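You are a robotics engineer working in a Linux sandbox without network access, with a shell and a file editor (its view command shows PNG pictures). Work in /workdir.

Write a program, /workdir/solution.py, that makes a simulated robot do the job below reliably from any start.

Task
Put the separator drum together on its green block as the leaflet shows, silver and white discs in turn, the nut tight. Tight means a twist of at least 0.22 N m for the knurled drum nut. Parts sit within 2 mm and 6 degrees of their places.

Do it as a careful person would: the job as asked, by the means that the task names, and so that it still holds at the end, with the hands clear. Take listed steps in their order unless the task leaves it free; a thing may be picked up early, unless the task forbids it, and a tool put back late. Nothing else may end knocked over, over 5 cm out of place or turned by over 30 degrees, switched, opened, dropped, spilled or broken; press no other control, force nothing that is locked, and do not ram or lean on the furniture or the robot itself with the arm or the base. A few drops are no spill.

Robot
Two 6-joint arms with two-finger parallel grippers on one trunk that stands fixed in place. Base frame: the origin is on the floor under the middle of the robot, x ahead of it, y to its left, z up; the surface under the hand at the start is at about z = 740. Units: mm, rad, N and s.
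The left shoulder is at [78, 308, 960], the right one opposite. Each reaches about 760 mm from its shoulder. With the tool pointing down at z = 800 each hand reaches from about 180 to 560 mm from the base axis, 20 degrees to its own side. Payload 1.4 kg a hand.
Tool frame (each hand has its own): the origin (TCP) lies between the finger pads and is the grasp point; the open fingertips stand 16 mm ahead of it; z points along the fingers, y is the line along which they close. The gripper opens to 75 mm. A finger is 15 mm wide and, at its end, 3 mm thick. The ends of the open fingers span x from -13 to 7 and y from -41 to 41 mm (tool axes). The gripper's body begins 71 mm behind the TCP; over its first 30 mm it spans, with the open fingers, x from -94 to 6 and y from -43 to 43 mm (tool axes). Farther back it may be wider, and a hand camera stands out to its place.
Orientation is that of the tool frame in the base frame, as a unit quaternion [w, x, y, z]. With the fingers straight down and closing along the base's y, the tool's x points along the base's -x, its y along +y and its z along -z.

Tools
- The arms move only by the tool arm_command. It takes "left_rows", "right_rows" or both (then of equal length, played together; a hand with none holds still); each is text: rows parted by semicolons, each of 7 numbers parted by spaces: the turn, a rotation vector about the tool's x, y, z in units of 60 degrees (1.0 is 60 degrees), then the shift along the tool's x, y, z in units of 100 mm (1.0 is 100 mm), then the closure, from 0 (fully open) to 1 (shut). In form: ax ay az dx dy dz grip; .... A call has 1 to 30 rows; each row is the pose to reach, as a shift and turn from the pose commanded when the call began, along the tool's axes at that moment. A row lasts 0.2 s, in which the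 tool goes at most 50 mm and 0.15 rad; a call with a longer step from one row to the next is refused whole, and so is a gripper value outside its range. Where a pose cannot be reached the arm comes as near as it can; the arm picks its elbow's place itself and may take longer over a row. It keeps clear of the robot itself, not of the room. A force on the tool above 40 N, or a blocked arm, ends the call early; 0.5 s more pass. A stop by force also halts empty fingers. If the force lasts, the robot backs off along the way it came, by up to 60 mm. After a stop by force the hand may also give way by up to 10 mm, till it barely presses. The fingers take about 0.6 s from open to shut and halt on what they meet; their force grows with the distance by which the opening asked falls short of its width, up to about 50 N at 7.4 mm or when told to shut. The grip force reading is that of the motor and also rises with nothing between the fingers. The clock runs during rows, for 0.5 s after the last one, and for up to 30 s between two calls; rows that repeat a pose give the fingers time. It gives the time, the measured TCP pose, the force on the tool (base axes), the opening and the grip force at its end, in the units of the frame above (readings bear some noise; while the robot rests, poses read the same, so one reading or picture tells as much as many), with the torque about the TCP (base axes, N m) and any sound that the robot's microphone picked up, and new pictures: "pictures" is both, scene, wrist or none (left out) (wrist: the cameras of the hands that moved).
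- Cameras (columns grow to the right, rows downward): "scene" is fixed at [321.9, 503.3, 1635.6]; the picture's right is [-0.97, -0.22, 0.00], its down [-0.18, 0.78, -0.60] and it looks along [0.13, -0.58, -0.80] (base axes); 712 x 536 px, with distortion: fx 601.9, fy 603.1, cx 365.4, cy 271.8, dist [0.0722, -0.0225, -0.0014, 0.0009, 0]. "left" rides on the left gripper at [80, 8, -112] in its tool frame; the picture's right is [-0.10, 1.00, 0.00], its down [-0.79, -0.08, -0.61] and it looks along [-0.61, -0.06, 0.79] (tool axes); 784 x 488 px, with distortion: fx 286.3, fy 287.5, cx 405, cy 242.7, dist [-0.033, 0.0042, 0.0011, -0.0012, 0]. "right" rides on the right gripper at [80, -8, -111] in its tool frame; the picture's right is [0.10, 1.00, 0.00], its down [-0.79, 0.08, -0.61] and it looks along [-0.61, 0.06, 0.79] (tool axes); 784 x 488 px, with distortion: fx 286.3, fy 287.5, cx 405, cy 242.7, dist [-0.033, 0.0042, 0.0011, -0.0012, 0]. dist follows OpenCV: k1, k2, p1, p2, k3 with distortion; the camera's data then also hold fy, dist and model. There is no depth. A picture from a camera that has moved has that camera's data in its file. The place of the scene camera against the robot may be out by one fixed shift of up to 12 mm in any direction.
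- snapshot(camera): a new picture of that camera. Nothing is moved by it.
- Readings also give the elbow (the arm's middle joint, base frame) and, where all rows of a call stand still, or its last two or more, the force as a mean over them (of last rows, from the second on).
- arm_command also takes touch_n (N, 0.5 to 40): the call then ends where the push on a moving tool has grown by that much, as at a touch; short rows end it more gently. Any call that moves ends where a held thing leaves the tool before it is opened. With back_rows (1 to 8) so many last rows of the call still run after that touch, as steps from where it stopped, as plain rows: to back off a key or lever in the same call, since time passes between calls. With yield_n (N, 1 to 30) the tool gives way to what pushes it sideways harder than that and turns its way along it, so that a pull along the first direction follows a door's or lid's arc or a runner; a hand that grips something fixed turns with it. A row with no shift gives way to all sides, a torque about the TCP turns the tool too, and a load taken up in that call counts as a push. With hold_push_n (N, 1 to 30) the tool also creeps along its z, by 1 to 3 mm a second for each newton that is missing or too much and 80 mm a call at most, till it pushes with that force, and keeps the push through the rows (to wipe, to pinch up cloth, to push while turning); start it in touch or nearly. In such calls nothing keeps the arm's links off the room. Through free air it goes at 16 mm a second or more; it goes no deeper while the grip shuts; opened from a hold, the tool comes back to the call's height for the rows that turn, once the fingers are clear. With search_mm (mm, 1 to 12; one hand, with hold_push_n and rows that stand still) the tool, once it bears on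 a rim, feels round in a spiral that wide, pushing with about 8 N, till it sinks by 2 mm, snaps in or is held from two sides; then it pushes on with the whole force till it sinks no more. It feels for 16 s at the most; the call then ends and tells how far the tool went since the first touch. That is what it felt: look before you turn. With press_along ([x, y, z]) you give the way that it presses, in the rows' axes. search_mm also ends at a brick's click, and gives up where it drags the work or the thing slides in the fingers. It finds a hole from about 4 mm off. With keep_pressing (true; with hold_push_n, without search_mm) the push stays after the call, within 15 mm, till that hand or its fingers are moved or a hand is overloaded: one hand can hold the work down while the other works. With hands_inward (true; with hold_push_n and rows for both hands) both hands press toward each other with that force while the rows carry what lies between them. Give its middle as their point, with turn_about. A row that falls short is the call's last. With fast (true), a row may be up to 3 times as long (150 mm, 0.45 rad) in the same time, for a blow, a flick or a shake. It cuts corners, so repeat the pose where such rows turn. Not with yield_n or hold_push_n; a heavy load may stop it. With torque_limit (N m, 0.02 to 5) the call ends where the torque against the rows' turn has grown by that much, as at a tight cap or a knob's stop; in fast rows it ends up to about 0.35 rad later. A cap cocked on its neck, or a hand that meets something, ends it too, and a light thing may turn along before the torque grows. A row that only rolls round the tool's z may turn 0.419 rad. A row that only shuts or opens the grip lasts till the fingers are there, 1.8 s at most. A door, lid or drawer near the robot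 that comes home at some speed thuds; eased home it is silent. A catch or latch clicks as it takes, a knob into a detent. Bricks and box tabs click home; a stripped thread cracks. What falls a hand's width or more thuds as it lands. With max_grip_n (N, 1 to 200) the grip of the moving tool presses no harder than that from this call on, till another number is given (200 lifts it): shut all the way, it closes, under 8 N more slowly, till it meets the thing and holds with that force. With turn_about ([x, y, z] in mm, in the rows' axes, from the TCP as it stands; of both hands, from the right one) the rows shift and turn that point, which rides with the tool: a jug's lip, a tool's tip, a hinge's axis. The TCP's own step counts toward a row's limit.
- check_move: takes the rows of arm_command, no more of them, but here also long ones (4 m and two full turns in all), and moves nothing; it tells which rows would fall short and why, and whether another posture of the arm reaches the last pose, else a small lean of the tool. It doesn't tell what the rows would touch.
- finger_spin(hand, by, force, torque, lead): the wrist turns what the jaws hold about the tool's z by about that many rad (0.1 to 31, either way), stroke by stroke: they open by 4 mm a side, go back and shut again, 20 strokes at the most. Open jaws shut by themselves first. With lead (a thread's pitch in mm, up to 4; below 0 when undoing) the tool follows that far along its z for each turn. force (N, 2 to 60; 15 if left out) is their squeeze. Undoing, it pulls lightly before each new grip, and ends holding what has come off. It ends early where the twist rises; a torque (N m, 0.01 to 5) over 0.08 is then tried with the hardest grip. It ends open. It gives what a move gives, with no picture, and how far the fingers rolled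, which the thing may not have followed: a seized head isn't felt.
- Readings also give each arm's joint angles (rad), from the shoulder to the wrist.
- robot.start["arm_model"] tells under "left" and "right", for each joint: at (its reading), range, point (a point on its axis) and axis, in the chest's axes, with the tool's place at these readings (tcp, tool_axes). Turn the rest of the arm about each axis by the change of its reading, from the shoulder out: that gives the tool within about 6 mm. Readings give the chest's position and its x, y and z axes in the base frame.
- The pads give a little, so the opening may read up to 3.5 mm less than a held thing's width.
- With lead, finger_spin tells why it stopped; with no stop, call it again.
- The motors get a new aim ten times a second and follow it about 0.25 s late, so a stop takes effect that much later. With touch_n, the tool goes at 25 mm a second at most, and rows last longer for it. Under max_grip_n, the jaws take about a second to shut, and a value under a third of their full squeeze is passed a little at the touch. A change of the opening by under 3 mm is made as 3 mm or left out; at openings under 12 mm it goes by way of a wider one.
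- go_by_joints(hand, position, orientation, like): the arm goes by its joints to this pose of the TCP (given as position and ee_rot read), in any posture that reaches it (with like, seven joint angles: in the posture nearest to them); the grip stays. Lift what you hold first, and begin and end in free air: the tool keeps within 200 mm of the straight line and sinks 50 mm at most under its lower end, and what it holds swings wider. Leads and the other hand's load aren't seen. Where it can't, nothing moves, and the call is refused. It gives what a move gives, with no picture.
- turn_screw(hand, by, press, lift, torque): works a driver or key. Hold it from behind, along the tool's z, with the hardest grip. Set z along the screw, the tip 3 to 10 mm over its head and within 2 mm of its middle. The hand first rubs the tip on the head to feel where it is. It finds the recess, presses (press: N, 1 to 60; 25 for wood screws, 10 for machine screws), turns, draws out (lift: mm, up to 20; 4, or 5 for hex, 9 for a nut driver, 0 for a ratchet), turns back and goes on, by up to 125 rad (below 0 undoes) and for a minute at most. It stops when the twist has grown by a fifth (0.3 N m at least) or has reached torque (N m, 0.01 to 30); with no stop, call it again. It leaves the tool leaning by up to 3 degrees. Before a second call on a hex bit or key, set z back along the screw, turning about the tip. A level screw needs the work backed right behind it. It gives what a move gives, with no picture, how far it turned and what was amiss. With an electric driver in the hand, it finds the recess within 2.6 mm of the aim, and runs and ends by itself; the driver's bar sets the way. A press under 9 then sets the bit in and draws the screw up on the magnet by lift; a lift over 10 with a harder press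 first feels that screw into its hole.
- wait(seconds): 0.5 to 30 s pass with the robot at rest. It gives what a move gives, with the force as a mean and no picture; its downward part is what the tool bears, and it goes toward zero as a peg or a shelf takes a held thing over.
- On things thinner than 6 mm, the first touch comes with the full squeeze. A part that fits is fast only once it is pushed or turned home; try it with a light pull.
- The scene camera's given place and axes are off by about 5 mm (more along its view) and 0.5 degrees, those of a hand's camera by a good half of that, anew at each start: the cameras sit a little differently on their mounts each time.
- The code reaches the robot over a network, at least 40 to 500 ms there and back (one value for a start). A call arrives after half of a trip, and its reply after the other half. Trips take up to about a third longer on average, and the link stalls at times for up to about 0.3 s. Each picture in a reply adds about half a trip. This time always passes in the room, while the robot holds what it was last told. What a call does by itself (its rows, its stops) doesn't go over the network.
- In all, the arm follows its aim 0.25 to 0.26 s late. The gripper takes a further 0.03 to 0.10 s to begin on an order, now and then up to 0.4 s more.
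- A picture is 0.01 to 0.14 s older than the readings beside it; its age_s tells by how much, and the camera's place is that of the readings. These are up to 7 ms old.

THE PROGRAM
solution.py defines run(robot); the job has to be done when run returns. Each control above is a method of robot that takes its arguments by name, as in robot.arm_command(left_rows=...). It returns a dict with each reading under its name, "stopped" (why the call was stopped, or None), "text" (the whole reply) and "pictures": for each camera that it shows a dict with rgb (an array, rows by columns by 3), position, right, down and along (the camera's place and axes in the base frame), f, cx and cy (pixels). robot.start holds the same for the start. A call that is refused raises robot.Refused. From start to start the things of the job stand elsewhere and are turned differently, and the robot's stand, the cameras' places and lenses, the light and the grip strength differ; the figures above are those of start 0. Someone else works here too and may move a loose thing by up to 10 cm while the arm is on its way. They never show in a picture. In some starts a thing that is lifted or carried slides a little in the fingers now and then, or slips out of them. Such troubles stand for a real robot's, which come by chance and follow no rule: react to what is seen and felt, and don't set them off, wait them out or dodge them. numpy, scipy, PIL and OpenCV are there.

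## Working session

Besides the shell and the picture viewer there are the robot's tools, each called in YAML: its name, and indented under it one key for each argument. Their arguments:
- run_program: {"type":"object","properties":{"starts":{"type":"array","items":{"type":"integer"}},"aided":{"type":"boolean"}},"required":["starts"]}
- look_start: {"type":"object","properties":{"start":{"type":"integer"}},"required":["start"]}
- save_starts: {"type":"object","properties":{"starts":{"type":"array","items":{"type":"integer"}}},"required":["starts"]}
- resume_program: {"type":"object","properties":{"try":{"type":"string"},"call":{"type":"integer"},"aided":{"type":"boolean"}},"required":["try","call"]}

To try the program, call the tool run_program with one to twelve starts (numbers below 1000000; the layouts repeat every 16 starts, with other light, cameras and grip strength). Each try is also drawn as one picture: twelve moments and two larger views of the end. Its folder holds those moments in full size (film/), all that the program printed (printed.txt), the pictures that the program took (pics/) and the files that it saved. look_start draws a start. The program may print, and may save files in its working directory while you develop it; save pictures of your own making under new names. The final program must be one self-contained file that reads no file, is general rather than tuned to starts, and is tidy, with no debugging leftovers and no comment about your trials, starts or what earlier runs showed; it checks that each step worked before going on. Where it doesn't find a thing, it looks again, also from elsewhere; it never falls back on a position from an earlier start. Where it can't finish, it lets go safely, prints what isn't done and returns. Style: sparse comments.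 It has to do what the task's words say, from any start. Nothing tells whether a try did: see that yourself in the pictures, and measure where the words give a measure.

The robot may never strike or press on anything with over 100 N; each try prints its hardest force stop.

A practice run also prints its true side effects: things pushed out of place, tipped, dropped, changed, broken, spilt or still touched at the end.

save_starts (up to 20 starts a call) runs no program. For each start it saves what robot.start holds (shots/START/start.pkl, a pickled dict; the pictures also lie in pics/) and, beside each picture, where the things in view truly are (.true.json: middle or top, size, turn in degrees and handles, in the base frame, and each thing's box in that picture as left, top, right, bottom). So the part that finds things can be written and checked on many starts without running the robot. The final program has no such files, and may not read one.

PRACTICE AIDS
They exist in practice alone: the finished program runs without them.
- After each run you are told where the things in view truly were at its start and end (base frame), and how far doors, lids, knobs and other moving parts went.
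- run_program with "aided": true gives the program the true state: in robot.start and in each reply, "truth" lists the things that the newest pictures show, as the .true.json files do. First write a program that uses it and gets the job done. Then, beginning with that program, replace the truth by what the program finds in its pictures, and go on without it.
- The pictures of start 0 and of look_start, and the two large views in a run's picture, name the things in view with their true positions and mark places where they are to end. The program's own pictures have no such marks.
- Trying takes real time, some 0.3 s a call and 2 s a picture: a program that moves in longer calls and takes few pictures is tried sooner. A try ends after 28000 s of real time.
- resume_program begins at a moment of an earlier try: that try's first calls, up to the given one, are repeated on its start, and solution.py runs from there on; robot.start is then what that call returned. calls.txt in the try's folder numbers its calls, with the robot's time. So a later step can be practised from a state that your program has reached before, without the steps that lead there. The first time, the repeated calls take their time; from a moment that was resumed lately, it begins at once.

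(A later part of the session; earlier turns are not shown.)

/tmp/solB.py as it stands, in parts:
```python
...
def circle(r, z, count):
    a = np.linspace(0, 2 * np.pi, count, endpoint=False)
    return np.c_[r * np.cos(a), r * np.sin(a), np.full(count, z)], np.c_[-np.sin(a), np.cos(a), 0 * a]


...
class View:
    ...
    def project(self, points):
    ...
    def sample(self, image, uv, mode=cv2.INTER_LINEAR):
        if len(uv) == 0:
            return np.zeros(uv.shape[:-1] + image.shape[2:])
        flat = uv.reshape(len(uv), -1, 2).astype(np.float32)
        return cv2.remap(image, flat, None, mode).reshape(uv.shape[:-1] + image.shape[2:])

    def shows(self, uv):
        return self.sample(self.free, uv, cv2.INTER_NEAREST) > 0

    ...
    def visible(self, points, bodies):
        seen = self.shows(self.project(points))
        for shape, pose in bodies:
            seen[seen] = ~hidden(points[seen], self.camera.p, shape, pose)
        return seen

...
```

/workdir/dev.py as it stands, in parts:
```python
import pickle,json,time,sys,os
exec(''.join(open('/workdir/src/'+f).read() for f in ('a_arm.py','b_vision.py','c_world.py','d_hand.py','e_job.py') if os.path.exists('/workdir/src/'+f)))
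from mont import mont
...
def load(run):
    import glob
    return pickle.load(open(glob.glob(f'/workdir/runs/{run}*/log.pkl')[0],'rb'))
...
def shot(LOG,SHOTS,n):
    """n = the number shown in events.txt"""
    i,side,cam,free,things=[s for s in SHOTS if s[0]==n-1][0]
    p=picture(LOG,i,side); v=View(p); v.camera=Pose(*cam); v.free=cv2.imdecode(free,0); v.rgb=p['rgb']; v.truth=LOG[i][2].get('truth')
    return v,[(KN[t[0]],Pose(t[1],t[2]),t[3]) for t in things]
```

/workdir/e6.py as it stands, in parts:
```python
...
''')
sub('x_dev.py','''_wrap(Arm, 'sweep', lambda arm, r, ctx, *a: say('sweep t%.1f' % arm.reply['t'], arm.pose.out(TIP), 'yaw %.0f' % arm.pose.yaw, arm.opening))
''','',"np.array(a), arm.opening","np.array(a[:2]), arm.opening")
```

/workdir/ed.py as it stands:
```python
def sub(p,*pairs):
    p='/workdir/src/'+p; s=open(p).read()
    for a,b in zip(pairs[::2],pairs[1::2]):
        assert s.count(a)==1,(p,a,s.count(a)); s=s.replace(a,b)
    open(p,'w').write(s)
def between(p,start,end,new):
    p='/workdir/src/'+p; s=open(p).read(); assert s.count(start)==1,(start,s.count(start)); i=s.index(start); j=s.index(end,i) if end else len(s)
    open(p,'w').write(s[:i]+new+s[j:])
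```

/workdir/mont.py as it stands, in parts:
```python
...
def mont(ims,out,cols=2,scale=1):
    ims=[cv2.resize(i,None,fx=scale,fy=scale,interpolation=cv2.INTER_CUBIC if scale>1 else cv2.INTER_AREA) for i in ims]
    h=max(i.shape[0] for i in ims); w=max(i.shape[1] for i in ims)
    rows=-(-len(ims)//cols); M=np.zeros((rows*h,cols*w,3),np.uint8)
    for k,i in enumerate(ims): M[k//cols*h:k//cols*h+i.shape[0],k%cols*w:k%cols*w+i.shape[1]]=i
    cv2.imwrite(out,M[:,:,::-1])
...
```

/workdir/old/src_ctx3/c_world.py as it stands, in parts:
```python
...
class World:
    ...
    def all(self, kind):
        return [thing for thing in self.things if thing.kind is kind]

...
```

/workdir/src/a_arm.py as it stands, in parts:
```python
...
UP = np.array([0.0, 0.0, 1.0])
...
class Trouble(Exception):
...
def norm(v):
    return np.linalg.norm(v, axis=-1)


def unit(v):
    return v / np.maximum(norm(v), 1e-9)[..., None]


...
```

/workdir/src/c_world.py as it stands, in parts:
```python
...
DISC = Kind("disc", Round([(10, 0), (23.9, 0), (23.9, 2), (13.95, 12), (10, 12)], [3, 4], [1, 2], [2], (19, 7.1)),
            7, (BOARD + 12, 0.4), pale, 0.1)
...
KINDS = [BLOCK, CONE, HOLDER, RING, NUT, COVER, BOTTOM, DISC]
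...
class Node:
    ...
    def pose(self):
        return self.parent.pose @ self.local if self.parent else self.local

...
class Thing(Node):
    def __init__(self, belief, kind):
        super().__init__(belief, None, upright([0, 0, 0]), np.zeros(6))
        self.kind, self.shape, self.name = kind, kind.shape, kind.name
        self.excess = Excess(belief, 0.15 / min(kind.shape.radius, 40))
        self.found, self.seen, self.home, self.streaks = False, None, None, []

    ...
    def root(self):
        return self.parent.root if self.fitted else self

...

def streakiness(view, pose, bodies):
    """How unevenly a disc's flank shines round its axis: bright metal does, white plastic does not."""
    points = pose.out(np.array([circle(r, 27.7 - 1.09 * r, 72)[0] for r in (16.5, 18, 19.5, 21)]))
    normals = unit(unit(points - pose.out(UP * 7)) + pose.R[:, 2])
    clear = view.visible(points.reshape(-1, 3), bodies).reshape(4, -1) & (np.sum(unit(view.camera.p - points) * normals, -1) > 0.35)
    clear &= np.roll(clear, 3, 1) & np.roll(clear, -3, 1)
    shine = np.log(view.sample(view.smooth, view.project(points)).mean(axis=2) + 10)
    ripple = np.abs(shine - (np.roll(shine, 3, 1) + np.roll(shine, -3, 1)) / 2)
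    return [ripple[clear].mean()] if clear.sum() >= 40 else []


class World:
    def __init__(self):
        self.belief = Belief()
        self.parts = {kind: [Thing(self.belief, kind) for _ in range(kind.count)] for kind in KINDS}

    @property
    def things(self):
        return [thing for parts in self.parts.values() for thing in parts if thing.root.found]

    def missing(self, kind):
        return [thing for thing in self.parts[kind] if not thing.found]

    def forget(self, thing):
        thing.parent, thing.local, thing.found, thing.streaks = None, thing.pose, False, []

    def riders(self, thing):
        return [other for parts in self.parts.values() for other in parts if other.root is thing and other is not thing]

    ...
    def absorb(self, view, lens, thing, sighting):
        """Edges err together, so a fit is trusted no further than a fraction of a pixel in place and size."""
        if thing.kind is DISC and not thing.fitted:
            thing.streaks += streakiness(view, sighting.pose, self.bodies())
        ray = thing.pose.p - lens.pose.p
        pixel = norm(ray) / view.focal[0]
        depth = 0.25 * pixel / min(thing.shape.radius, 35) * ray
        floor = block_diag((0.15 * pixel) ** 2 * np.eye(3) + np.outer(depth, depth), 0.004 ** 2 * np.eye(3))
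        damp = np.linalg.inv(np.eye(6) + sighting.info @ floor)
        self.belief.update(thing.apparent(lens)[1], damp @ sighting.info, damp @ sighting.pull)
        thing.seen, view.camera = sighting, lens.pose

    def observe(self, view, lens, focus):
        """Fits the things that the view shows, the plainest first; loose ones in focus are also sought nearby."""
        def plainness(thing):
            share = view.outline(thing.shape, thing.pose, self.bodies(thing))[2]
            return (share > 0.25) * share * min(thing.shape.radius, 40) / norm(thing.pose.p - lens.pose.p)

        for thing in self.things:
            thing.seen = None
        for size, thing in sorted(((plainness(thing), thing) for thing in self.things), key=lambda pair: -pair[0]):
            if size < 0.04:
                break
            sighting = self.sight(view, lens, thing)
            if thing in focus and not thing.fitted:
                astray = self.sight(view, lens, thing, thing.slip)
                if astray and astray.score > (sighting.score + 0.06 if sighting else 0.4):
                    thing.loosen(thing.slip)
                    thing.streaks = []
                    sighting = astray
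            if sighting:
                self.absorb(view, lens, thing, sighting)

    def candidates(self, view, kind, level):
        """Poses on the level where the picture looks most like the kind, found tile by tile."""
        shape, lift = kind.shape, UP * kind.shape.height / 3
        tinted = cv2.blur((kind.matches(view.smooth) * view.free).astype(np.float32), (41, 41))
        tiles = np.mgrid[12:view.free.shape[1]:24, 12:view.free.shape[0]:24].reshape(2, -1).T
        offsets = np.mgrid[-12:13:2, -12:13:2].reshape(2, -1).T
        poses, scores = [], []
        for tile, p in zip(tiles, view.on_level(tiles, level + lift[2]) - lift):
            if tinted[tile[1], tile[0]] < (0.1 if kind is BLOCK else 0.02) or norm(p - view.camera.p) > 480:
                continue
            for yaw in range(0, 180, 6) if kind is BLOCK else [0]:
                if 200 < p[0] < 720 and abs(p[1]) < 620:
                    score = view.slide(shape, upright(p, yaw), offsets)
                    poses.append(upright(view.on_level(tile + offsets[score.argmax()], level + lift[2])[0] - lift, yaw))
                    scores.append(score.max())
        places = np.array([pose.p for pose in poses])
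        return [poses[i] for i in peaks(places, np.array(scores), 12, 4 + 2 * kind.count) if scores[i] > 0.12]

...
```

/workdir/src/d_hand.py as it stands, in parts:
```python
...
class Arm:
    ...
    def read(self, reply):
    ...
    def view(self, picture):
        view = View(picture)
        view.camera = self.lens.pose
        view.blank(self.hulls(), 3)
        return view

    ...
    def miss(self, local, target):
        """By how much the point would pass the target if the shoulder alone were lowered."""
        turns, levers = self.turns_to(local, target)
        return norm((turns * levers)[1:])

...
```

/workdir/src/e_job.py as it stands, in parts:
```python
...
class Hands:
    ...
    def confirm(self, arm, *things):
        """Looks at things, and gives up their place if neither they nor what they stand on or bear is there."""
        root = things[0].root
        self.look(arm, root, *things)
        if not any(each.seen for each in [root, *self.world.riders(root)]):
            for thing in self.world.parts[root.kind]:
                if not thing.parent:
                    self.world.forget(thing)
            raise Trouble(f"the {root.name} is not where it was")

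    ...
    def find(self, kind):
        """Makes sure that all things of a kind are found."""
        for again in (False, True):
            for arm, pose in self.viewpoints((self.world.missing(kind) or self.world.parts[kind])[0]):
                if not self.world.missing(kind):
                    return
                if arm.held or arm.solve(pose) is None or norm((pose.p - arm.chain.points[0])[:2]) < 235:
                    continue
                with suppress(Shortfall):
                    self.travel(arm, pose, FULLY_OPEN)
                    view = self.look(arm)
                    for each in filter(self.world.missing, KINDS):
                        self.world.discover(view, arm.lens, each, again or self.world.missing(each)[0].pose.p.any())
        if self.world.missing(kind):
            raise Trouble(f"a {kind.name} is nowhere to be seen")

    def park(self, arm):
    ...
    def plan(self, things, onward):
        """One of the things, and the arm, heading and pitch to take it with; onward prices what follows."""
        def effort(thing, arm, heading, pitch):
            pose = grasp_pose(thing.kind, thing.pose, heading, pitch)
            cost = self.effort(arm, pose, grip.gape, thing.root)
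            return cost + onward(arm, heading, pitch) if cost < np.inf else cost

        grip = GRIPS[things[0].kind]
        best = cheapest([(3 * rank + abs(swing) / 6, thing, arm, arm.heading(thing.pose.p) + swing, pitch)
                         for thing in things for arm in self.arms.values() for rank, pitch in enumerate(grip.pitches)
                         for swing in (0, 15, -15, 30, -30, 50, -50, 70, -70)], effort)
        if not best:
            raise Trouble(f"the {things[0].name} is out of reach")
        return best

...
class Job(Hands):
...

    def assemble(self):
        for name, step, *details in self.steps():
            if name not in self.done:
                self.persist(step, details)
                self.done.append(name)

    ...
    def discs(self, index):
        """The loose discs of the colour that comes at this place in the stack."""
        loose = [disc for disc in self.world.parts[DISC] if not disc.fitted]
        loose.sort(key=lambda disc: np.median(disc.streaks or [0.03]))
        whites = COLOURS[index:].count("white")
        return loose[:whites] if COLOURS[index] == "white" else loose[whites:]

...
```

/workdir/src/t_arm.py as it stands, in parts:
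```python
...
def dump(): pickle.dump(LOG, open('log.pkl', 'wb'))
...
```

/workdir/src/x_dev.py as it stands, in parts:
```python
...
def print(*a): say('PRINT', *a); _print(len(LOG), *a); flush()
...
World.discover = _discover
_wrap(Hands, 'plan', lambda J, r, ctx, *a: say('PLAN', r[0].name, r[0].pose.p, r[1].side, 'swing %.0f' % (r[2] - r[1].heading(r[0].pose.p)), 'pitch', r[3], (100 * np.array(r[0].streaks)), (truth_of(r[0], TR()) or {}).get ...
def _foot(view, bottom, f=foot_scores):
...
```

```bash
cd /workdir && grep -E "found" runs/033_start28/events.txt | sed -E "s/ +/ /g; s/array//g" | cut -c1-150; cat show.py; echo; for d in runs/033_start*; do python3 - $d <<'EOF'
import re,sys
L=[l for l in open(sys.argv[1]+'/events.txt') if ' found ' in l]
out=[]
for l in L:
    m=re.search(r'found (.*?) (anywhere)? ?\[(.*?)\] tilt (\d+) ([\d.]+) (.*)',l)
    e=re.findall(r'-?[\d.]+',m.group(6))[:2]
    bad = len(e)<2 or max(abs(float(x)) for x in e)>20
    out.append('%s:%s%s'%(m.group(1).split()[-1][:3],m.group(5)[2:],'!!' if bad else ''))
print(sys.argv[1][-2:],' '.join(out))
EOF
done
```

```text
 3 found block [505.4 -5.3 740. ] tilt 0 0.65 (([-6.6, 3.7, -0.1]), 0)
 3 found disc holder [ 539.3 -293.7 750.3] tilt 0 0.76 (([-0.7, 2.4, 0.5]), 0)
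 3 found sealing ring [ 445.6 -299. 759.3] tilt 0 0.74 (([-0.4, 1. , 0.6]), 0)
 3 found drum nut [ 495.5 -233.8 750.3] tilt 0 0.71 (([-2.5, 2.2, 0.9]), 0)
 3 found drum cover [ 417.6 -198.3 750.2] tilt 0 0.58 (([-2.4, 0.7, 0.2]), 0)
 3 found drum bottom [ 533.2 -166.5 749.4] tilt 0 0.51 (([-1.8, 3.5, -0.3]), 0)
 11 found drum bottom anywhere [ 495. -171.2 750.4] tilt 0 0.59 (([-2.1, 1.6, 0.8]), 0)
 11 found disc [408.9 150.3 762.3] tilt 0 0.50 (([-4.1, 5.3, 0.3]), 0)
 11 found disc [505.1 205.4 762.3] tilt 0 0.49 (([-2.9, 7.4, 0.3]), 0)
 11 found disc [480. 127.4 762.3] tilt 0 0.49 (([-3. , 5.4, 0.3]), 0)
 28 found drum bottom anywhere [ 497.9 -171.4 750.2] tilt 0 0.61 (([-2.2, 1.4, 0.6]), 0)
 28 found disc [687.8 13.2 762.3] tilt 0 0.41 (([ 204.8, -108.8, 0.3]), 0)
132 found red cone [434.7 224.4 762.3] tilt 0 0.70 (([-3.3, 3.4, 0.3]), 0)
132 found disc [388.6 323.5 762.3] tilt 0 0.67 (([-3.4, 3.5, 0.3]), 0)
132 found disc [459.3 300.7 762.3] tilt 0 0.65 (([-2.7, 3.7, 0.3]), 0)
132 found disc [364.1 247.1 762.3] tilt 0 0.60 (([-2.9, 3.1, 0.3]), 0)
from dev import *
# show.py run kind half scale overlay n1 n2 ...
run,kind,half,scale,over=sys.argv[1],sys.argv[2],int(sys.argv[3]),float(sys.argv[4]),int(sys.argv[5]); L,S=load(run); ims=[]
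for n in sys.argv[6:]:
    v,T=shot(L,S,int(n)); items=[(k.shape,p) for k,p,_ in T]
    for o in ([0,1] if over==2 else [over]):
        im=draw(v,items,scale) if o else cv2.resize(v.rgb,None,fx=scale,fy=scale,interpolation=cv2.INTER_CUBIC)
        if kind!='all':
            k,p,_=[t for t in T if kind in t[0].name][0]; c=v.project(p.out(UP*k.shape.height*.5)); c=np.clip(c,half,[784-half,488-half])
            x0,y0=((c-half)*scale).astype(int); im=im[y0:y0+int(2*half*scale),x0:x0+int(2*half*scale)][::-1,::-1].copy()
        else: im=im[:int(360*scale)].copy()
        cv2.putText(im,n,(5,18),0,.6,(255,255,0),2); ims.append(im)
mont(ims,'v/a.png',cols=max(1,min(len(ims),1600//ims[0].shape[1])))

18 blo:52 hol:73 nut:59 cov:42 con:59 dis:69 dis:63 dis:63 dis:61 dis:59 dis:55 rin:63 bot:47 dis:63
20 blo:62 hol:82 rin:64 nut:63 cov:58 bot:45 dis:52 con:49 dis:60 dis:60 dis:59 dis:59 dis:57 dis:56
21 blo:40!! rin:55 nut:56 cov:49 bot:44 blo:59 hol:64 dis:61 dis:58 dis:52 con:67 dis:65 dis:63 dis:63 dis:59
23 blo:60 hol:77 rin:54 nut:63 cov:59 bot:43 dis:57 dis:52 con:50 dis:70 dis:69 dis:65 dis:63 dis:57
24 blo:55 hol:79 rin:65 nut:64 cov:55 bot:44 con:64 dis:74 dis:67 dis:67 dis:62 dis:59 dis:58 dis:48
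25 blo:54 hol:72 rin:46 nut:55 cov:52 bot:41 dis:54!! dis:41!! con:54 dis:72 dis:68 dis:64 dis:62 dis:57
28 blo:65 hol:76 rin:74 nut:71 cov:58 bot:51 bot:59 dis:50 dis:49 dis:49 bot:61 dis:41!! con:70 dis:67 dis:65 dis:60
29 blo:60 hol:80 rin:67 nut:61 cov:59 bot:58 dis:56 dis:45 con:56 dis:68 dis:66 dis:65 dis:62 dis:57
30 blo:59 rin:51 nut:61 cov:56 dis:56 dis:54 con:57 dis:71 dis:71 dis:71 dis:60 dis:57 hol:72 bot:42 cov:56
31 blo:60 hol:77 rin:59 nut:64 cov:57 dis:59!! dis:56!! bot:43 hol:77 con:49 dis:69 dis:63 dis:62 dis:62 dis:53
42 blo:58 hol:76 rin:60 nut:64 cov:57 bot:48 con:61 dis:71 dis:70 dis:65 dis:65 dis:62 dis:61 dis:61
43 blo:65 hol:82 rin:66 nut:66 bot:51 dis:58 bot:59 dis:43 cov:74 dis:53 con:51 dis:69 dis:66 dis:62 dis:61
```

```bash
cd /workdir && for s in 21 25 31; do grep -E " found (disc|block) " runs/033_start$s/events.txt | sed -E "s/ +/ /g; s/array//g" | cut -c1-150 | head -3; done; OMP_NUM_THREADS=1 python3 show.py 033_start28 all 0 2 1 28
```

```text
 3 found block [525.2 -2.3 740. ] tilt 0 0.40 (([17.2, 20.7, -0.1]), 0)
 20 found block anywhere [510.9 -24.4 740. ] tilt 0 0.59 (([ 2.9, -1.4, -0.1]), 0)
 20 found disc holder [ 428.9 -240.2 750.3] tilt 0 0.64 (([-5.1, 1.8, 0.4]), 0)
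 3 found block [447.4 -67.9 740. ] tilt 0 0.54 (([-16.5, 3.1, -0.1]), 0)
 3 found disc holder [ 542.5 -349.8 750.3] tilt 0 0.72 (([ 5.5, 10.2, 0.5]), 0)
 3 found disc [429.7 80.7 762.3] tilt 0 0.54 (([-22.3, 6.7, 0.3]), 0)
 3 found block [522.1 -34.6 740. ] tilt 0 0.60 (([15.1, -2.6, -0.1]), 0)
 3 found disc holder [ 537.6 -315.2 750.3] tilt 0 0.77 (([ 0.6, -5.2, 0.5]), 0)
 3 found disc [511. 91.8 762.3] tilt 0 0.59 (([23. , 1.8, 0.3]), 0)
```

View /workdir/v/a.png

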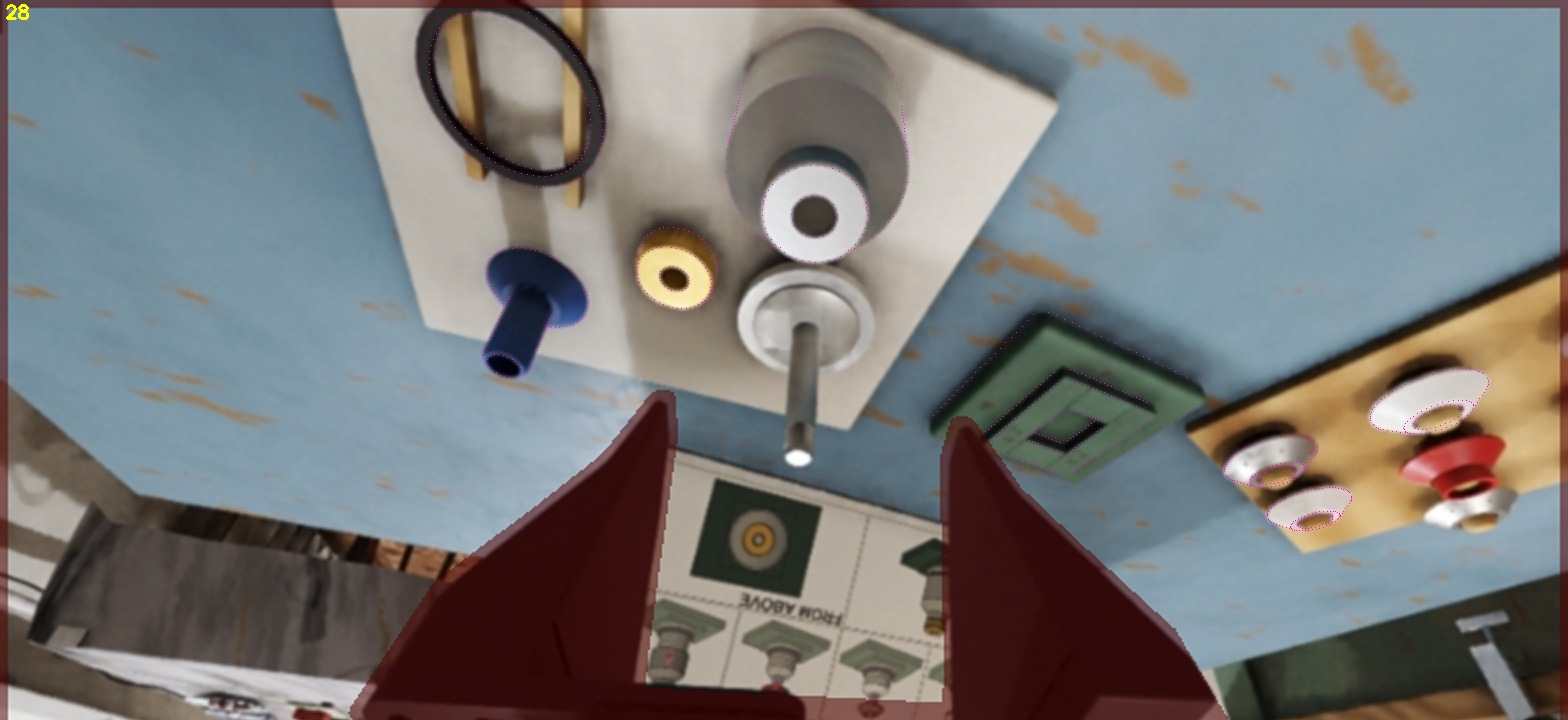

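```bash
cd /workdir && cat > chk.py <<'EOF'
# chk.py RUN : per start: true order/height of the discs, misses, troubles
import re,sys,glob
for d in sorted(glob.glob(f'/workdir/runs/{sys.argv[1]}_start*'),key=lambda s:int(s.split('start')[-1])):
    E=open(d+'/events.txt').read().split('\n'); out=[]; step=None; miss={}
    for l in E:
        if ' STEP ' in l: step=l.split('STEP ')[1].replace('fit_','').replace('part','').replace("'",'').replace(' ','')
        if 'MISSED' in l: miss[step]=miss.get(step,0)+1
        m=re.search(r"REPORT (disc|red cone|disc holder) (seen|UNSEEN).*\('(\w+)[^']*', array\(\[(.*?)\]\), \[([\d.]+), ([\d.]+)\], ([\d.]+)",l)
        if m: out.append(m.group(3)[0].upper()+'%d'%(float(m.group(5))-700))
    nud=sum('ring_seated False' in l for l in E); sh=sum(' shake ' in l for l in E)
    print(d.split('start')[-1],' '.join(out),'| miss',' '.join('%s:%d'%(k[:12],v) for k,v in miss.items()),'| nudges',nud,'shakes',sh)
EOF
python3 chk.py 033; grep REPORT runs/033_start18/events.txt | sed -E "s/ +/ /g; s/array//g" | cut -c1-160 | tail -8
```

```text
18 D73 S76 W80 S84 W88 S92 W96 S100 R103 | miss [disc,5]:1 [disc,6]:1 | nudges 1 shakes 4
20 D73 S76 W80 S84 W88 S92 W96 S100 R103 | miss  | nudges 1 shakes 5
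21 D73 S76 W80 S84 W88 S92 W96 S100 R103 | miss bottom[]:2 [disc,5]:1 | nudges 2 shakes 6
23 D73 S76 W80 S84 W88 S92 W96 S100 R104 | miss  | nudges 1 shakes 8
24 D73 S76 W80 S84 W88 S92 W96 S100 R103 | miss  | nudges 0 shakes 3
25 D73 S76 W80 S84 W88 S92 W96 S100 R104 | miss [disc,2]:1 [disc,5]:1 [disc,6]:1 | nudges 1 shakes 7
28 D73 S76 W80 S84 W88 S92 | miss [disc,3]:1 | nudges 0 shakes 2
29 D73 S76 W80 S84 W88 S92 W96 S100 R103 | miss [disc,4]:1 [disc,5]:1 | nudges 1 shakes 5
30 D73 S76 W80 S84 W88 S92 W96 S100 R104 | miss [disc,3]:1 [disc,6]:1 | nudges 0 shakes 6
31 D73 S76 W80 S84 W88 S92 W96 S100 R104 | miss  | nudges 1 shakes 2
42 D73 S76 W80 S84 W88 S92 W96 S100 R103 | miss  | nudges 1 shakes 1
43 D73 S76 W80 S84 W88 S92 W96 S100 R104 | miss [disc,4]:1 [disc,5]:1 | nudges 1 shakes 7
312 == REPORT disc seen local [ 0.3 0.5 40.1] tilt 0.1 ('white disc', ([-1., 0.]), [796.0, 808.0], 0, -19.0)
346 == REPORT disc seen local [ 0.3 0.3 43.9] tilt 0.1 ('silver disc', ([0., 0.]), [800.0, 812.0], 0, -5.0)
369 == REPORT red cone seen local [ 0.3 0.2 48.3] tilt 0.0 ('red dividing cone', ([0., 0.]), [803.0, 825.0], 0, -17.0)
397 == REPORT drum cover seen local [ 0. -0.5 18.8] tilt 0.5 ('drum cover', ([ 0., -1.]), [774.0, 832.0], 0, 15.0)
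418 == REPORT drum nut seen local [-0.1 -0. 86.8] tilt 0.4 ('knurled drum nut', ([0., 0.]), [843.0, 856.0], 0, 25.0)
427 == REPORT sealing ring seen local [ 0.1 -0.2 13.8] tilt 0.1 ('rubber sealing ring', ([0., 0.]), [770.0, 774.0], 0, 56.0)
427 == REPORT drum cover seen local [-0.2 -0.3 18.4] tilt 0.0 ('drum cover', ([ 0., -1.]), [774.0, 832.0], 0, 15.0)
505 == REPORT drum nut seen local [ 0.1 0.1 76.5] tilt 0.0 ('knurled drum nut', ([0., 0.]), [832.0, 845.0], 0, -24.0)
```

```bash
cd /workdir && cat > t23.py <<'EOF'
from dev import *
import glob
rows=[]
for d in sorted(glob.glob('runs/033_start*'))+sorted(glob.glob('runs/03[012]_start*')):
    L,S=load(d[5:]); start=[]
    for l in L:
        for t in l[2].get('truth') or []:
            if t['name'] in('silver disc','white disc') and t['foot_top_z'][0]<765 and t['foot_top_z'][0]>760 and not any(norm(np.array(t['centre'])-u['centre'])<20 for u in start): start.append(t)
    for s in S:
        n=s[0]+1
        if not any(t[0]=='disc' and t[3] and t[2][2]<765 for t in s[4]): continue
        v,T=shot(L,S,n); bodies=[(k.shape,p) for k,p,_ in T]
        for k,p,seen in T:
            if k is DISC and seen and p.p[2]<765:
                t=min(start,key=lambda t:norm(t['centre'][:2]-p.p[:2]))
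                if norm(t['centre'][:2]-p.p[:2])>30: continue
                points = p.out(np.array([circle(r, 27.7 - 1.09 * r, 72)[0] for r in (16.5, 18, 19.5, 21)]))
                normals = unit(unit(points - p.out(UP * 7)) + p.R[:, 2])
                vis = v.visible(points.reshape(-1, 3), bodies).reshape(4, -1)
                rows.append(dict(run=d[5:],n=n,id=[i for i,u in enumerate(start) if u is t][0],white=t['name'][0]=='w',dist=norm(v.camera.p-p.p),vis=vis,face=np.sum(unit(v.camera.p - points) * normals, -1),
                    rgb=v.sample(v.smooth,v.project(points)),uv=v.project(p.p),elev=unit(v.camera.p-p.p)[2],streak=streakiness(v,p,bodies)))
    print(d,len(rows),flush=True)
pickle.dump(rows,open('discs.pkl','wb'))
EOF
OMP_NUM_THREADS=1 timeout 550 python3 t23.py | tail -3
cat > t24.py <<'EOF'
import pickle,numpy as np
np.set_printoptions(precision=1,suppress=True,linewidth=200)
R=[r for r in pickle.load(open('discs.pkl','rb')) if r['streak']]
for lo,hi in ((0,150),(150,175),(175,200),(200,240),(240,280),(280,330),(330,600)):
    for w in (1,0):
        x=np.array([r['streak'][0] for r in R if r['white']==w and lo<=r['dist']<hi])*100
        if len(x): print(lo,hi,'W' if w else 'S',len(x),np.percentile(x,[0,2,10,50,90,98,100]))
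EOF
python3 t24.py
```

```text
runs/032_start19 2190
runs/032_start20 2919
runs/032_start28 3584
0 150 W 18 [0.5 0.5 0.9 2.2 3.1 4.6 4.8]
0 150 S 6 [4.4 4.5 4.5 5.1 6.5 6.7 6.7]
150 175 W 107 [0.2 0.9 1.4 3.8 8.1 9.4 9.8]
150 175 S 123 [ 3.   3.7  5.7  9.7 14.1 16.3 18.1]
175 200 W 53 [0.5 0.6 0.8 2.4 3.7 3.8 3.9]
175 200 S 86 [ 4.2  4.7  6.1  8.8 11.5 12.8 13.4]
200 240 W 120 [0.1 0.3 0.5 1.1 2.9 3.5 6.5]
200 240 S 276 [ 3.5  4.5  5.1  7.9 13.8 16.6 21. ]
240 280 W 248 [0.1 0.2 0.5 0.9 1.8 3.2 7.3]
240 280 S 213 [ 1.5  1.7  2.7  4.7  9.8 11.2 18.2]
280 330 W 403 [0.2 0.3 0.4 0.7 1.8 2.4 4.3]
280 330 S 329 [ 3.   3.3  4.2  6.1  9.8 11.9 15.7]
330 600 W 737 [0.2 0.3 0.4 0.7 1.7 2.3 3.1]
330 600 S 790 [ 2.3  3.3  4.4  6.2  8.6 10.  11. ]
```

```bash
cd /workdir && cat > t25.py <<'EOF'
from dev import *
R=[r for r in pickle.load(open('discs.pkl','rb')) if r['streak']]
rng=np.random.default_rng(0)
W=sorted([r for r in R if r['white']],key=lambda r:-r['streak'][0]); Sv=sorted([r for r in R if not r['white']],key=lambda r:r['streak'][0])
def distinct(X,n):
    o=[];s=set()
    for r in X:
        if (r['run'],r['id']) not in s: s.add((r['run'],r['id'])); o.append(r)
    return o[:n]
sel=distinct(W,16)+distinct(Sv,8)+distinct([r for r in Sv if r['dist']<180][::-3],8); ims={}
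for run in sorted({r['run'] for r in sel}):
    L,S=load(run)
    for i,r in enumerate(sel):
        if r['run']==run:
            v,T=shot(L,S,r['n']); h=int(34*286/r['dist'])+4; c=np.clip(r['uv'].astype(int),h,[784-h,488-h])
            im=cv2.resize(v.rgb[c[1]-h:c[1]+h,c[0]-h:c[0]+h],(196,196),interpolation=cv2.INTER_CUBIC)
            cv2.putText(im,'%s %.1f d%d %s'%('W' if r['white'] else 'S',r['streak'][0]*100,r['dist'],run[-2:]),(3,14),0,.5,(255,0,255),2); ims[i]=im
mont([ims[i] for i in range(len(sel))],'v/a.png',cols=8)
EOF
OMP_NUM_THREADS=1 timeout 550 python3 t25.py
```

```text
(no output)
```

View /workdir/v/a.png

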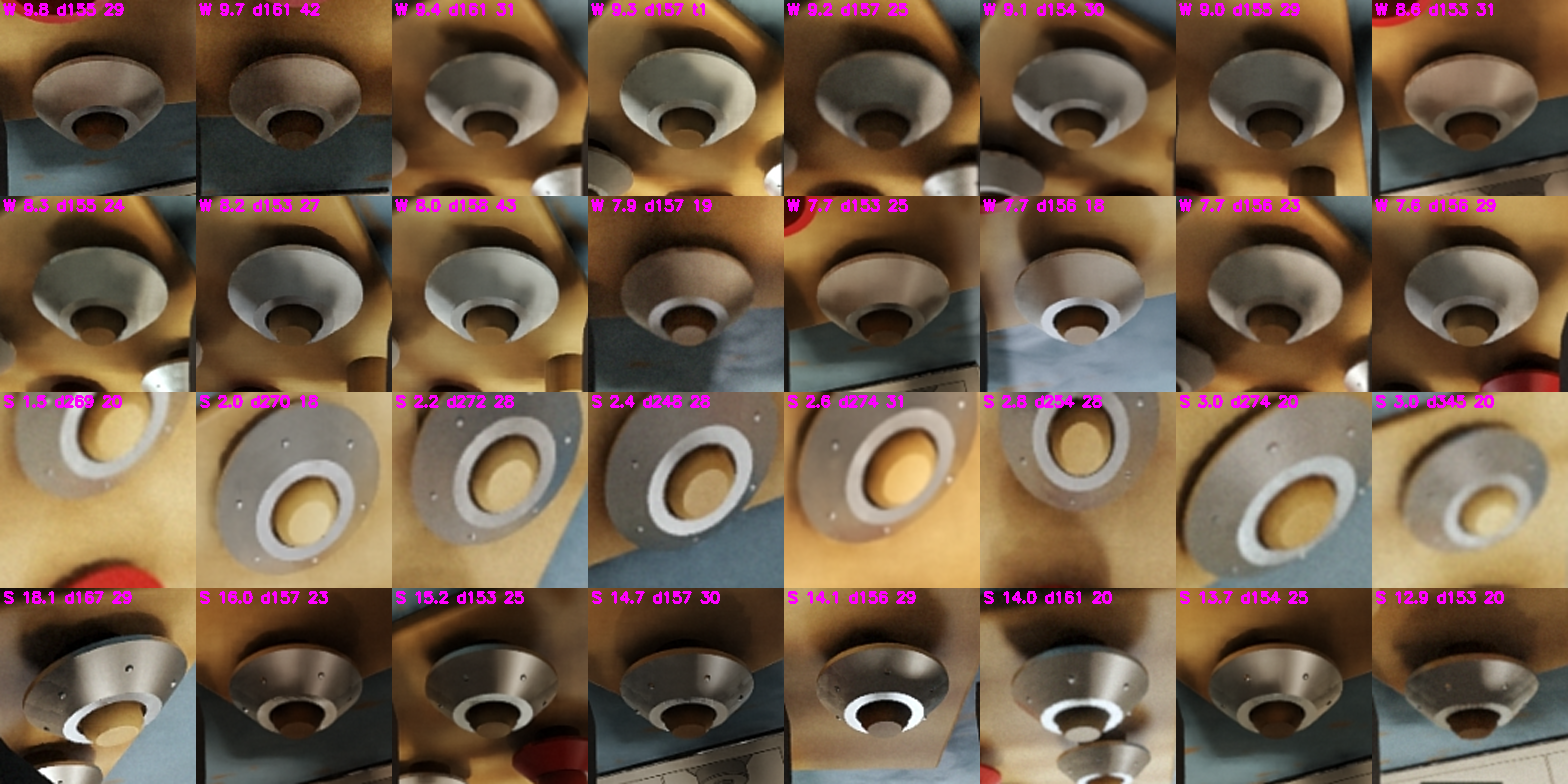

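```bash
cd /workdir && cat > t26.py <<'EOF'
from dev import *
import glob
rows=[]; RS=np.arange(14.5,23.6,0.5)
for d in sorted(glob.glob('runs/033_start*'))+sorted(glob.glob('runs/03[012]_start*')):
    L,S=load(d[5:]); start=[]
    for l in L:
        for t in l[2].get('truth') or []:
            if t['name'] in('silver disc','white disc') and t['foot_top_z'][0]<765 and t['foot_top_z'][0]>760 and not any(norm(np.array(t['centre'])-u['centre'])<20 for u in start): start.append(t)
    last=-99
    for s in S:
        n=s[0]+1
        if not any(t[0]=='disc' and t[3] and t[2][2]<765 for t in s[4]): continue
        v,T=shot(L,S,n); bodies=[(k.shape,p) for k,p,_ in T]
        for k,p,seen in T:
            if k is DISC and seen and p.p[2]<765:
                t=min(start,key=lambda t:norm(t['centre'][:2]-p.p[:2]))
                if norm(t['centre'][:2]-p.p[:2])>30: continue
                if norm(v.camera.p-p.p)>260 and n%3: continue
                points = p.out(np.array([circle(r, 26 - r, 144)[0] for r in RS]))
                out=unit((points-p.p)*[1,1,0]); normals = unit(out + p.R[:, 2])
                vis = v.visible((points+normals*.3)[::6].reshape(-1, 3), bodies).reshape(4, -1)
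                rows.append(dict(run=d[5:],n=n,id=[i for i,u in enumerate(start) if u is t][0],white=t['name'][0]=='w',dist=norm(v.camera.p-p.p),vis=vis,face=np.sum(unit(v.camera.p - points) * normals, -1)[9].astype(np.float32),
                    grey=v.sample(v.smooth,v.project(points)).mean(axis=2).astype(np.float32),yaw=t['yaw']-p.yaw,streak=streakiness(v,p,bodies)))
pickle.dump(rows,open('discs2.pkl','wb')); print(len(rows))
R=[r for r in rows if r['dist']<200]; rng=np.random.default_rng(0); ims=[]
for w in (0,1):
    X=[r for r in R if r['white']==w]
    for i in rng.permutation(len(X))[:12]:
        r=X[i]; g=r['grey']; g=np.clip(g/np.percentile(g,90)*200,0,255).astype(np.uint8); im=np.dstack([g,g,g]); im[:,(r['face']<.25)|~r['vis'].all(0),2]//=2
        ims.append(cv2.resize(im,None,fx=5,fy=4,interpolation=cv2.INTER_NEAREST))
mont(ims,'v/a.png',cols=2)
EOF
OMP_NUM_THREADS=1 timeout 550 python3 t26.py
```

```text
2125
```

View /workdir/v/a.png

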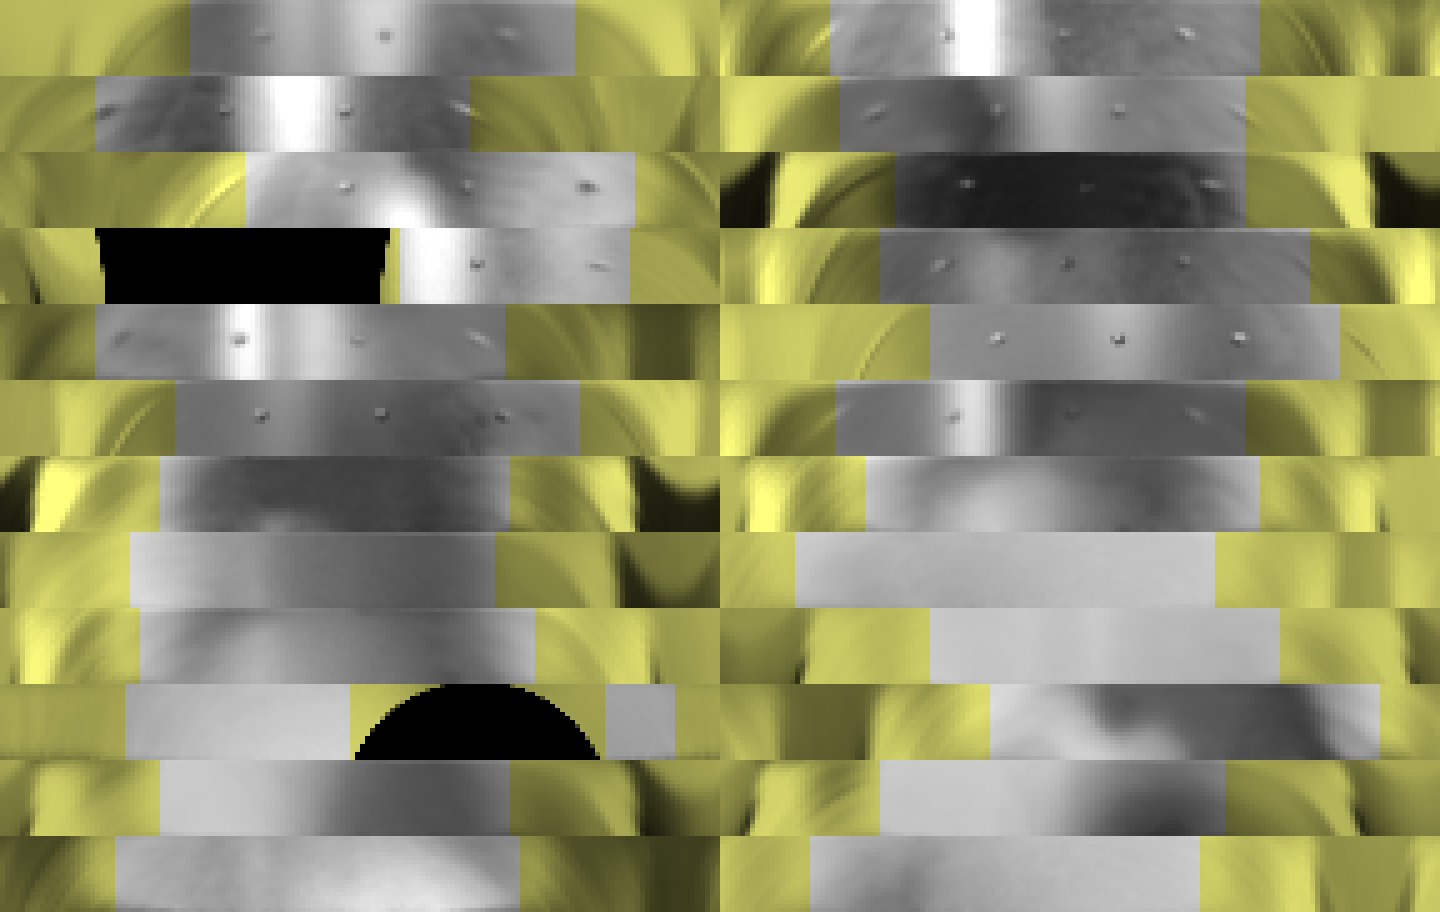

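```bash
cd /workdir && cat > t27.py <<'EOF'
import pickle,numpy as np
np.set_printoptions(precision=1,suppress=True,linewidth=200)
R=pickle.load(open('discs2.pkl','rb')); RS=np.arange(14.5,23.6,0.5)
def pips(r,rows=(7,8,9,10),d=3,face=.4,mode=0):
    g=np.log(r['grey']+10); rows=np.array(rows)
    clear=r['vis'].all(0)&(r['face']>face); clear&=np.roll(clear,2)&np.roll(clear,-2)
    c=g[rows]-(g[rows-d]+g[rows+d])/2
    if mode&1: c=c-(np.roll(c,3,1)+np.roll(c,-3,1))/2; clear&=np.roll(clear,1)&np.roll(clear,-1)
    b=np.abs(c).max(0)
    n=clear.reshape(6,-1).sum(0)
    if n.min()<(2 if mode&4 else 1): return None
    f=(b*clear).reshape(6,-1).sum(0)/n
    return (f.max()/np.median(f)) if mode&2 else 100*(f.max()-np.median(f))
for kw in (dict(),dict(mode=1),dict(mode=2),dict(mode=3),dict(mode=5),dict(mode=7),dict(mode=6)):
  print(kw)
  V=[(r,pips(r,**kw)) for r in R]
  for lo,hi in ((0,175),(175,220),(220,280),(280,340),(340,600)):
    o=[]
    for w in (1,0):
        x=np.array([v for r,v in V if v is not None and r['white']==w and lo<=r['dist']<hi])
        o.append('%s%d %s'%('W' if w else 'S',len(x),np.percentile(x,[50,90,98,100] if w else [0,2,10,50]) if len(x) else ''))
    print('  ',lo,hi,*o)
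EOF
python3 t27.py
```

```text
{}
   0 175 W113 [1.1 2.8 4.9 5.5] S128 [ 6.1  8.8 14.1 24.6]
   175 220 W106 [0.4 1.5 2.1 3. ] S222 [ 4.2  8.4 14.  27.3]
   220 280 W236 [0.4 0.8 1.3 2. ] S271 [ 2.4  5.1  8.3 20.7]
   280 340 W192 [0.3 0.7 1.1 1.4] S143 [ 1.4  1.9  3.5 10.6]
   340 600 W266 [0.2 0.5 0.9 1.3] S336 [0.4 1.1 2.2 6. ]
{'mode': 1}
   0 175 W113 [1.  2.7 3.2 4.1] S128 [ 5.  10.6 15.4 24.6]
   175 220 W102 [0.5 1.3 2.3 3.1] S217 [ 2.9  8.6 13.7 25.7]
   220 280 W233 [0.4 1.  1.3 1.8] S270 [ 2.6  5.5  8.3 19.6]
   280 340 W192 [0.3 0.7 0.9 1.7] S142 [ 0.8  1.   2.5 10.4]
   340 600 W266 [0.2 0.4 0.6 1.1] S336 [0.5 0.7 1.7 5. ]
{'mode': 2}
   0 175 W113 [1.6 2.1 2.4 2.6] S128 [1.6 2.  3.7 8.7]
   175 220 W106 [1.6 2.2 2.8 3.7] S222 [ 1.8  2.9  5.2 15.1]
   220 280 W236 [1.7 2.2 2.7 3.7] S271 [ 1.7  2.4  4.2 12.4]
   280 340 W192 [1.6 2.1 2.4 3. ] S143 [1.9 2.4 3.5 6.7]
   340 600 W266 [1.5 1.9 2.3 2.6] S336 [1.4 1.7 2.8 5.8]
{'mode': 3}
   0 175 W113 [1.7 2.1 2.4 2.8] S128 [1.9 2.6 3.9 7.7]
   175 220 W102 [1.7 2.3 2.7 4.1] S217 [ 1.8  3.4  5.1 12. ]
   220 280 W233 [1.7 2.2 2.6 3. ] S270 [2.1 2.9 4.3 9.3]
   280 340 W192 [1.6 2.1 2.4 2.9] S142 [1.7 2.  3.  6.9]
   340 600 W266 [1.7 2.1 2.4 3.3] S336 [1.5 2.2 3.  5.2]
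{'mode': 5}
   0 175 W104 [1.1 2.7 3.2 4.1] S124 [ 5.  10.5 15.1 24.4]
   175 220 W89 [0.4 1.  2.  3.1] S163 [ 7.2  9.1 16.  26.1]
   220 280 W157 [0.3 0.7 1.1 1.3] S165 [ 2.6  6.1  9.8 19.7]
   280 340 W168 [0.3 0.6 0.8 0.8] S131 [ 0.8  1.   2.4 10.2]
   340 600 W250 [0.2 0.4 0.6 1.1] S314 [0.5 0.7 1.8 5.2]
{'mode': 7}
   0 175 W104 [1.7 2.1 2.4 2.8] S124 [1.9 2.6 3.8 7.6]
   175 220 W89 [1.6 2.1 2.3 2.8] S163 [ 3.1  3.6  6.  12. ]
   220 280 W157 [1.7 2.  2.3 2.5] S165 [ 2.1  2.7  4.3 10.1]
   280 340 W168 [1.6 2.  2.2 2.9] S131 [1.7 2.  3.  6.9]
   340 600 W250 [1.7 2.1 2.4 3.3] S314 [1.5 2.2 3.  5.2]
{'mode': 6}
   0 175 W104 [1.6 2.1 2.3 2.6] S125 [1.6 2.  3.7 8.5]
   175 220 W90 [1.6 2.  2.5 3.3] S167 [ 3.   3.7  6.1 14.3]
   220 280 W158 [1.6 2.  2.2 2.6] S169 [ 1.7  2.3  3.9 12.9]
   280 340 W171 [1.6 2.  2.4 3. ] S134 [1.9 2.3 3.5 6.7]
   340 600 W262 [1.5 1.9 2.3 2.6] S317 [1.5 1.8 2.8 5.8]
```

```bash
cd /workdir && cat > tw.py <<'EOF'
import re,sys,glob
for d in sorted(glob.glob(f'/workdir/runs/{sys.argv[1]}_start*'),key=lambda s:int(s.split('start')[-1])):
    E=open(d+'/events.txt').read().split('\n'); o=[]; final=False
    for i,l in enumerate(E):
        m=re.search(r'twist ([\d.]+) lag (-?\d+)',l)
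        if m:
            f=' move ' in E[i-1]
            if f and not final: o.append('|')
            final=f; o.append(m.group(1)[2:]+('/'+m.group(2) if f and float(m.group(1))>.3 else ''))
    s=' '.join(o); a=s.split('|')[0].split()
    print(d.split('start')[-1],len(a),'strokes',' '.join(a[:3]),'..',' '.join(a[-4:]),'|',' |'.join(s.split('|')[1:]))
EOF
python3 tw.py 033
```

```text
18 25 strokes 12 12 10 .. 14 14 14 30 |  33/-36 21 49/-50 52/-49 53/-58 57/-58 56/-60 61/-61 60/-69
20 26 strokes 15 16 17 .. 16 15 25 30 |  45/42 31/30 59/57 64/71 69/73 72/82
21 25 strokes 11 12 16 .. 17 17 12 33 |  58/57 51/57 46/41 34/35 24 53/55 67/67 79/76 85/85
23 26 strokes 15 15 16 .. 13 12 17 21 |  35/37 47/47 50/51 55/56 56/58 63/65 57/69
24 25 strokes 14 12 11 .. 14 12 14 28 |  42/40 25 34/37 48/51 45/54 54/58 56/58 57/65 63/68
25 26 strokes 13 17 17 .. 12 18 18 23 |  42/39 47/53 52/55 55/56 58/62 58/66 61/69 67/65
28 0 strokes  ..  | 
29 25 strokes 16 17 18 .. 13 16 13 44 |  53/56 62/68 75/73 84/87 85/87
30 25 strokes 11 09 15 .. 16 14 10 36 |  50/56 59/62 60/63 66/67 65/70
31 25 strokes 15 10 15 .. 14 17 16 28 |  29 34/38 47/50 52/52 54/55 56/58 62/63 61/62 66/66
42 25 strokes 13 14 16 .. 18 14 15 36 |  56/-55 66/-60 68/-73 66/-73
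43 27 strokes 14 15 12 .. 15 24 24 28 |  32/33 16 45/45 52/55 65/66 61/64 68/69 73/75
```

```bash
cd /workdir && cp -r src old/src_ctx7 && cat > e8.py <<'EOF'
from ed import *
between('c_world.py','def streakiness(','class World:','''def pip_evidence(view, pose, bodies):
    """Positive where a disc's flank shows the six pips that only silver discs bear; empty where too little shows."""
    points = pose.out(np.array([circle(r, 26 - r, 144)[0] for r in np.arange(16.5, 21.1, 0.5)]))
    normals = unit(unit(points[4] - pose.out(UP * 7.5)) + pose.R[:, 2])
    clear = np.sum(unit(view.camera.p - points[4]) * normals, axis=1) > 0.4
    for row in points[[0, -1]]:
        clear &= view.visible(row + 0.3 * normals, bodies)
    clear = (clear & np.roll(clear, 2) & np.roll(clear, -2)).reshape(6, -1)
    if not clear.any(axis=0).all():
        return []
    shine = np.log(view.sample(view.smooth, view.project(points)).mean(axis=2) + 10)
    bumps = np.abs(shine[3:7] - (shine[:4] + shine[6:]) / 2).max(axis=0).reshape(6, -1)
    folded = (bumps * clear).sum(axis=0) / clear.sum(axis=0)
    return [np.log(1e-3 + (folded.max() - np.median(folded)) * (norm(view.camera.p - pose.p) / 39) ** 2)]


''')
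sub('c_world.py','self.home, self.streaks =','self.home, self.pips =','thing.found, thing.streaks =','thing.found, thing.pips =',
    'thing.streaks += streakiness(','thing.pips += pip_evidence(','                    thing.streaks = []\n','',
    '200 < p[0] < 720','200 < p[0] < 680',
    '''    def riders(self''','''    def doubt(self, *kinds):
        """Forgets where the loose things of these kinds are, so that they are looked for anew."""
        for thing in self.things:
            if thing.kind in kinds and not thing.parent:
                self.forget(thing)

    def riders(self''')
sub('d_hand.py','XXXX','XXXX') if 0 else 0
sub('e_job.py','''            for thing in self.world.parts[root.kind]:
                if not thing.parent:
                    self.world.forget(thing)
''','''            self.world.doubt(root.kind)
''','''        if self.world.missing(kind):
            raise Trouble(f"a {kind.name} is nowhere''','''        if self.world.missing(kind):
            self.world.doubt(*KINDS[1:])
            raise Trouble(f"a {kind.name} is nowhere''','''        if not best:
            raise Trouble(f"the {things[0].name} is out''','''        if not best:
            self.world.doubt(things[0].kind)
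            raise Trouble(f"the {things[0].name} is out''',
    'np.median(disc.streaks or [0.03])','np.median(disc.pips or [0])',
    '''    def assemble(self):
''','''    def assemble(self):
        with suppress(Trouble):
            for kind in KINDS:
                self.find(kind)
''')
sub('x_dev.py','(100 * np.array(r[0].streaks))','np.array(r[0].pips[-8:])')
EOF
python3 e8.py && cat > t28.py <<'EOF'
from dev import *
import glob
V={0:[],1:[]}
for d in sorted(glob.glob('runs/033_start*'))[::2]:
    L,S=load(d[5:]); start=[]
    for l in L:
        for t in l[2].get('truth') or []:
            if t['name'] in('silver disc','white disc') and 760<t['foot_top_z'][0]<765 and not any(norm(np.array(t['centre'])-u['centre'])<20 for u in start): start.append(t)
    for s in S:
        n=s[0]+1
        if not any(t[0]=='disc' and t[3] and t[2][2]<765 for t in s[4]): continue
        v,T=shot(L,S,n); bodies=[(k.shape,p) for k,p,_ in T]
        for k,p,seen in T:
            if k is DISC and seen and p.p[2]<765:
                t=min(start,key=lambda t:norm(t['centre'][:2]-p.p[:2]))
                if norm(t['centre'][:2]-p.p[:2])<30: V[t['name'][0]=='w']+=[(norm(v.camera.p-p.p),e) for e in pip_evidence(v,p,bodies)]
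for lo,hi in ((0,175),(175,220),(220,280),(280,340),(340,600)):
    print(lo,hi,*['%s%d %s'%('SW'[w],len(x),np.percentile(x,[50,90,98,100] if w else [0,2,10,50])) for w in (1,0) for x in [[e for d,e in V[w] if lo<=d<hi]]])
EOF
OMP_NUM_THREADS=1 timeout 500 python3 t28.py
```

```text
0 175 W39 [-1.75 -0.5  -0.24 -0.22] S51 [0.31 0.33 0.99 1.52]
175 220 W34 [-2.35 -0.89 -0.34 -0.13] S82 [0.22 0.87 1.42 2.04]
220 280 W107 [-1.97 -1.1  -0.35  0.53] S83 [0.49 0.69 1.39 2.16]
280 340 W110 [-1.72 -0.73 -0.15  0.02] S90 [0.57 0.79 1.12 1.95]
340 600 W100 [-1.45 -0.6  -0.02  0.22] S103 [-0.6   0.08  0.54  1.54]
```

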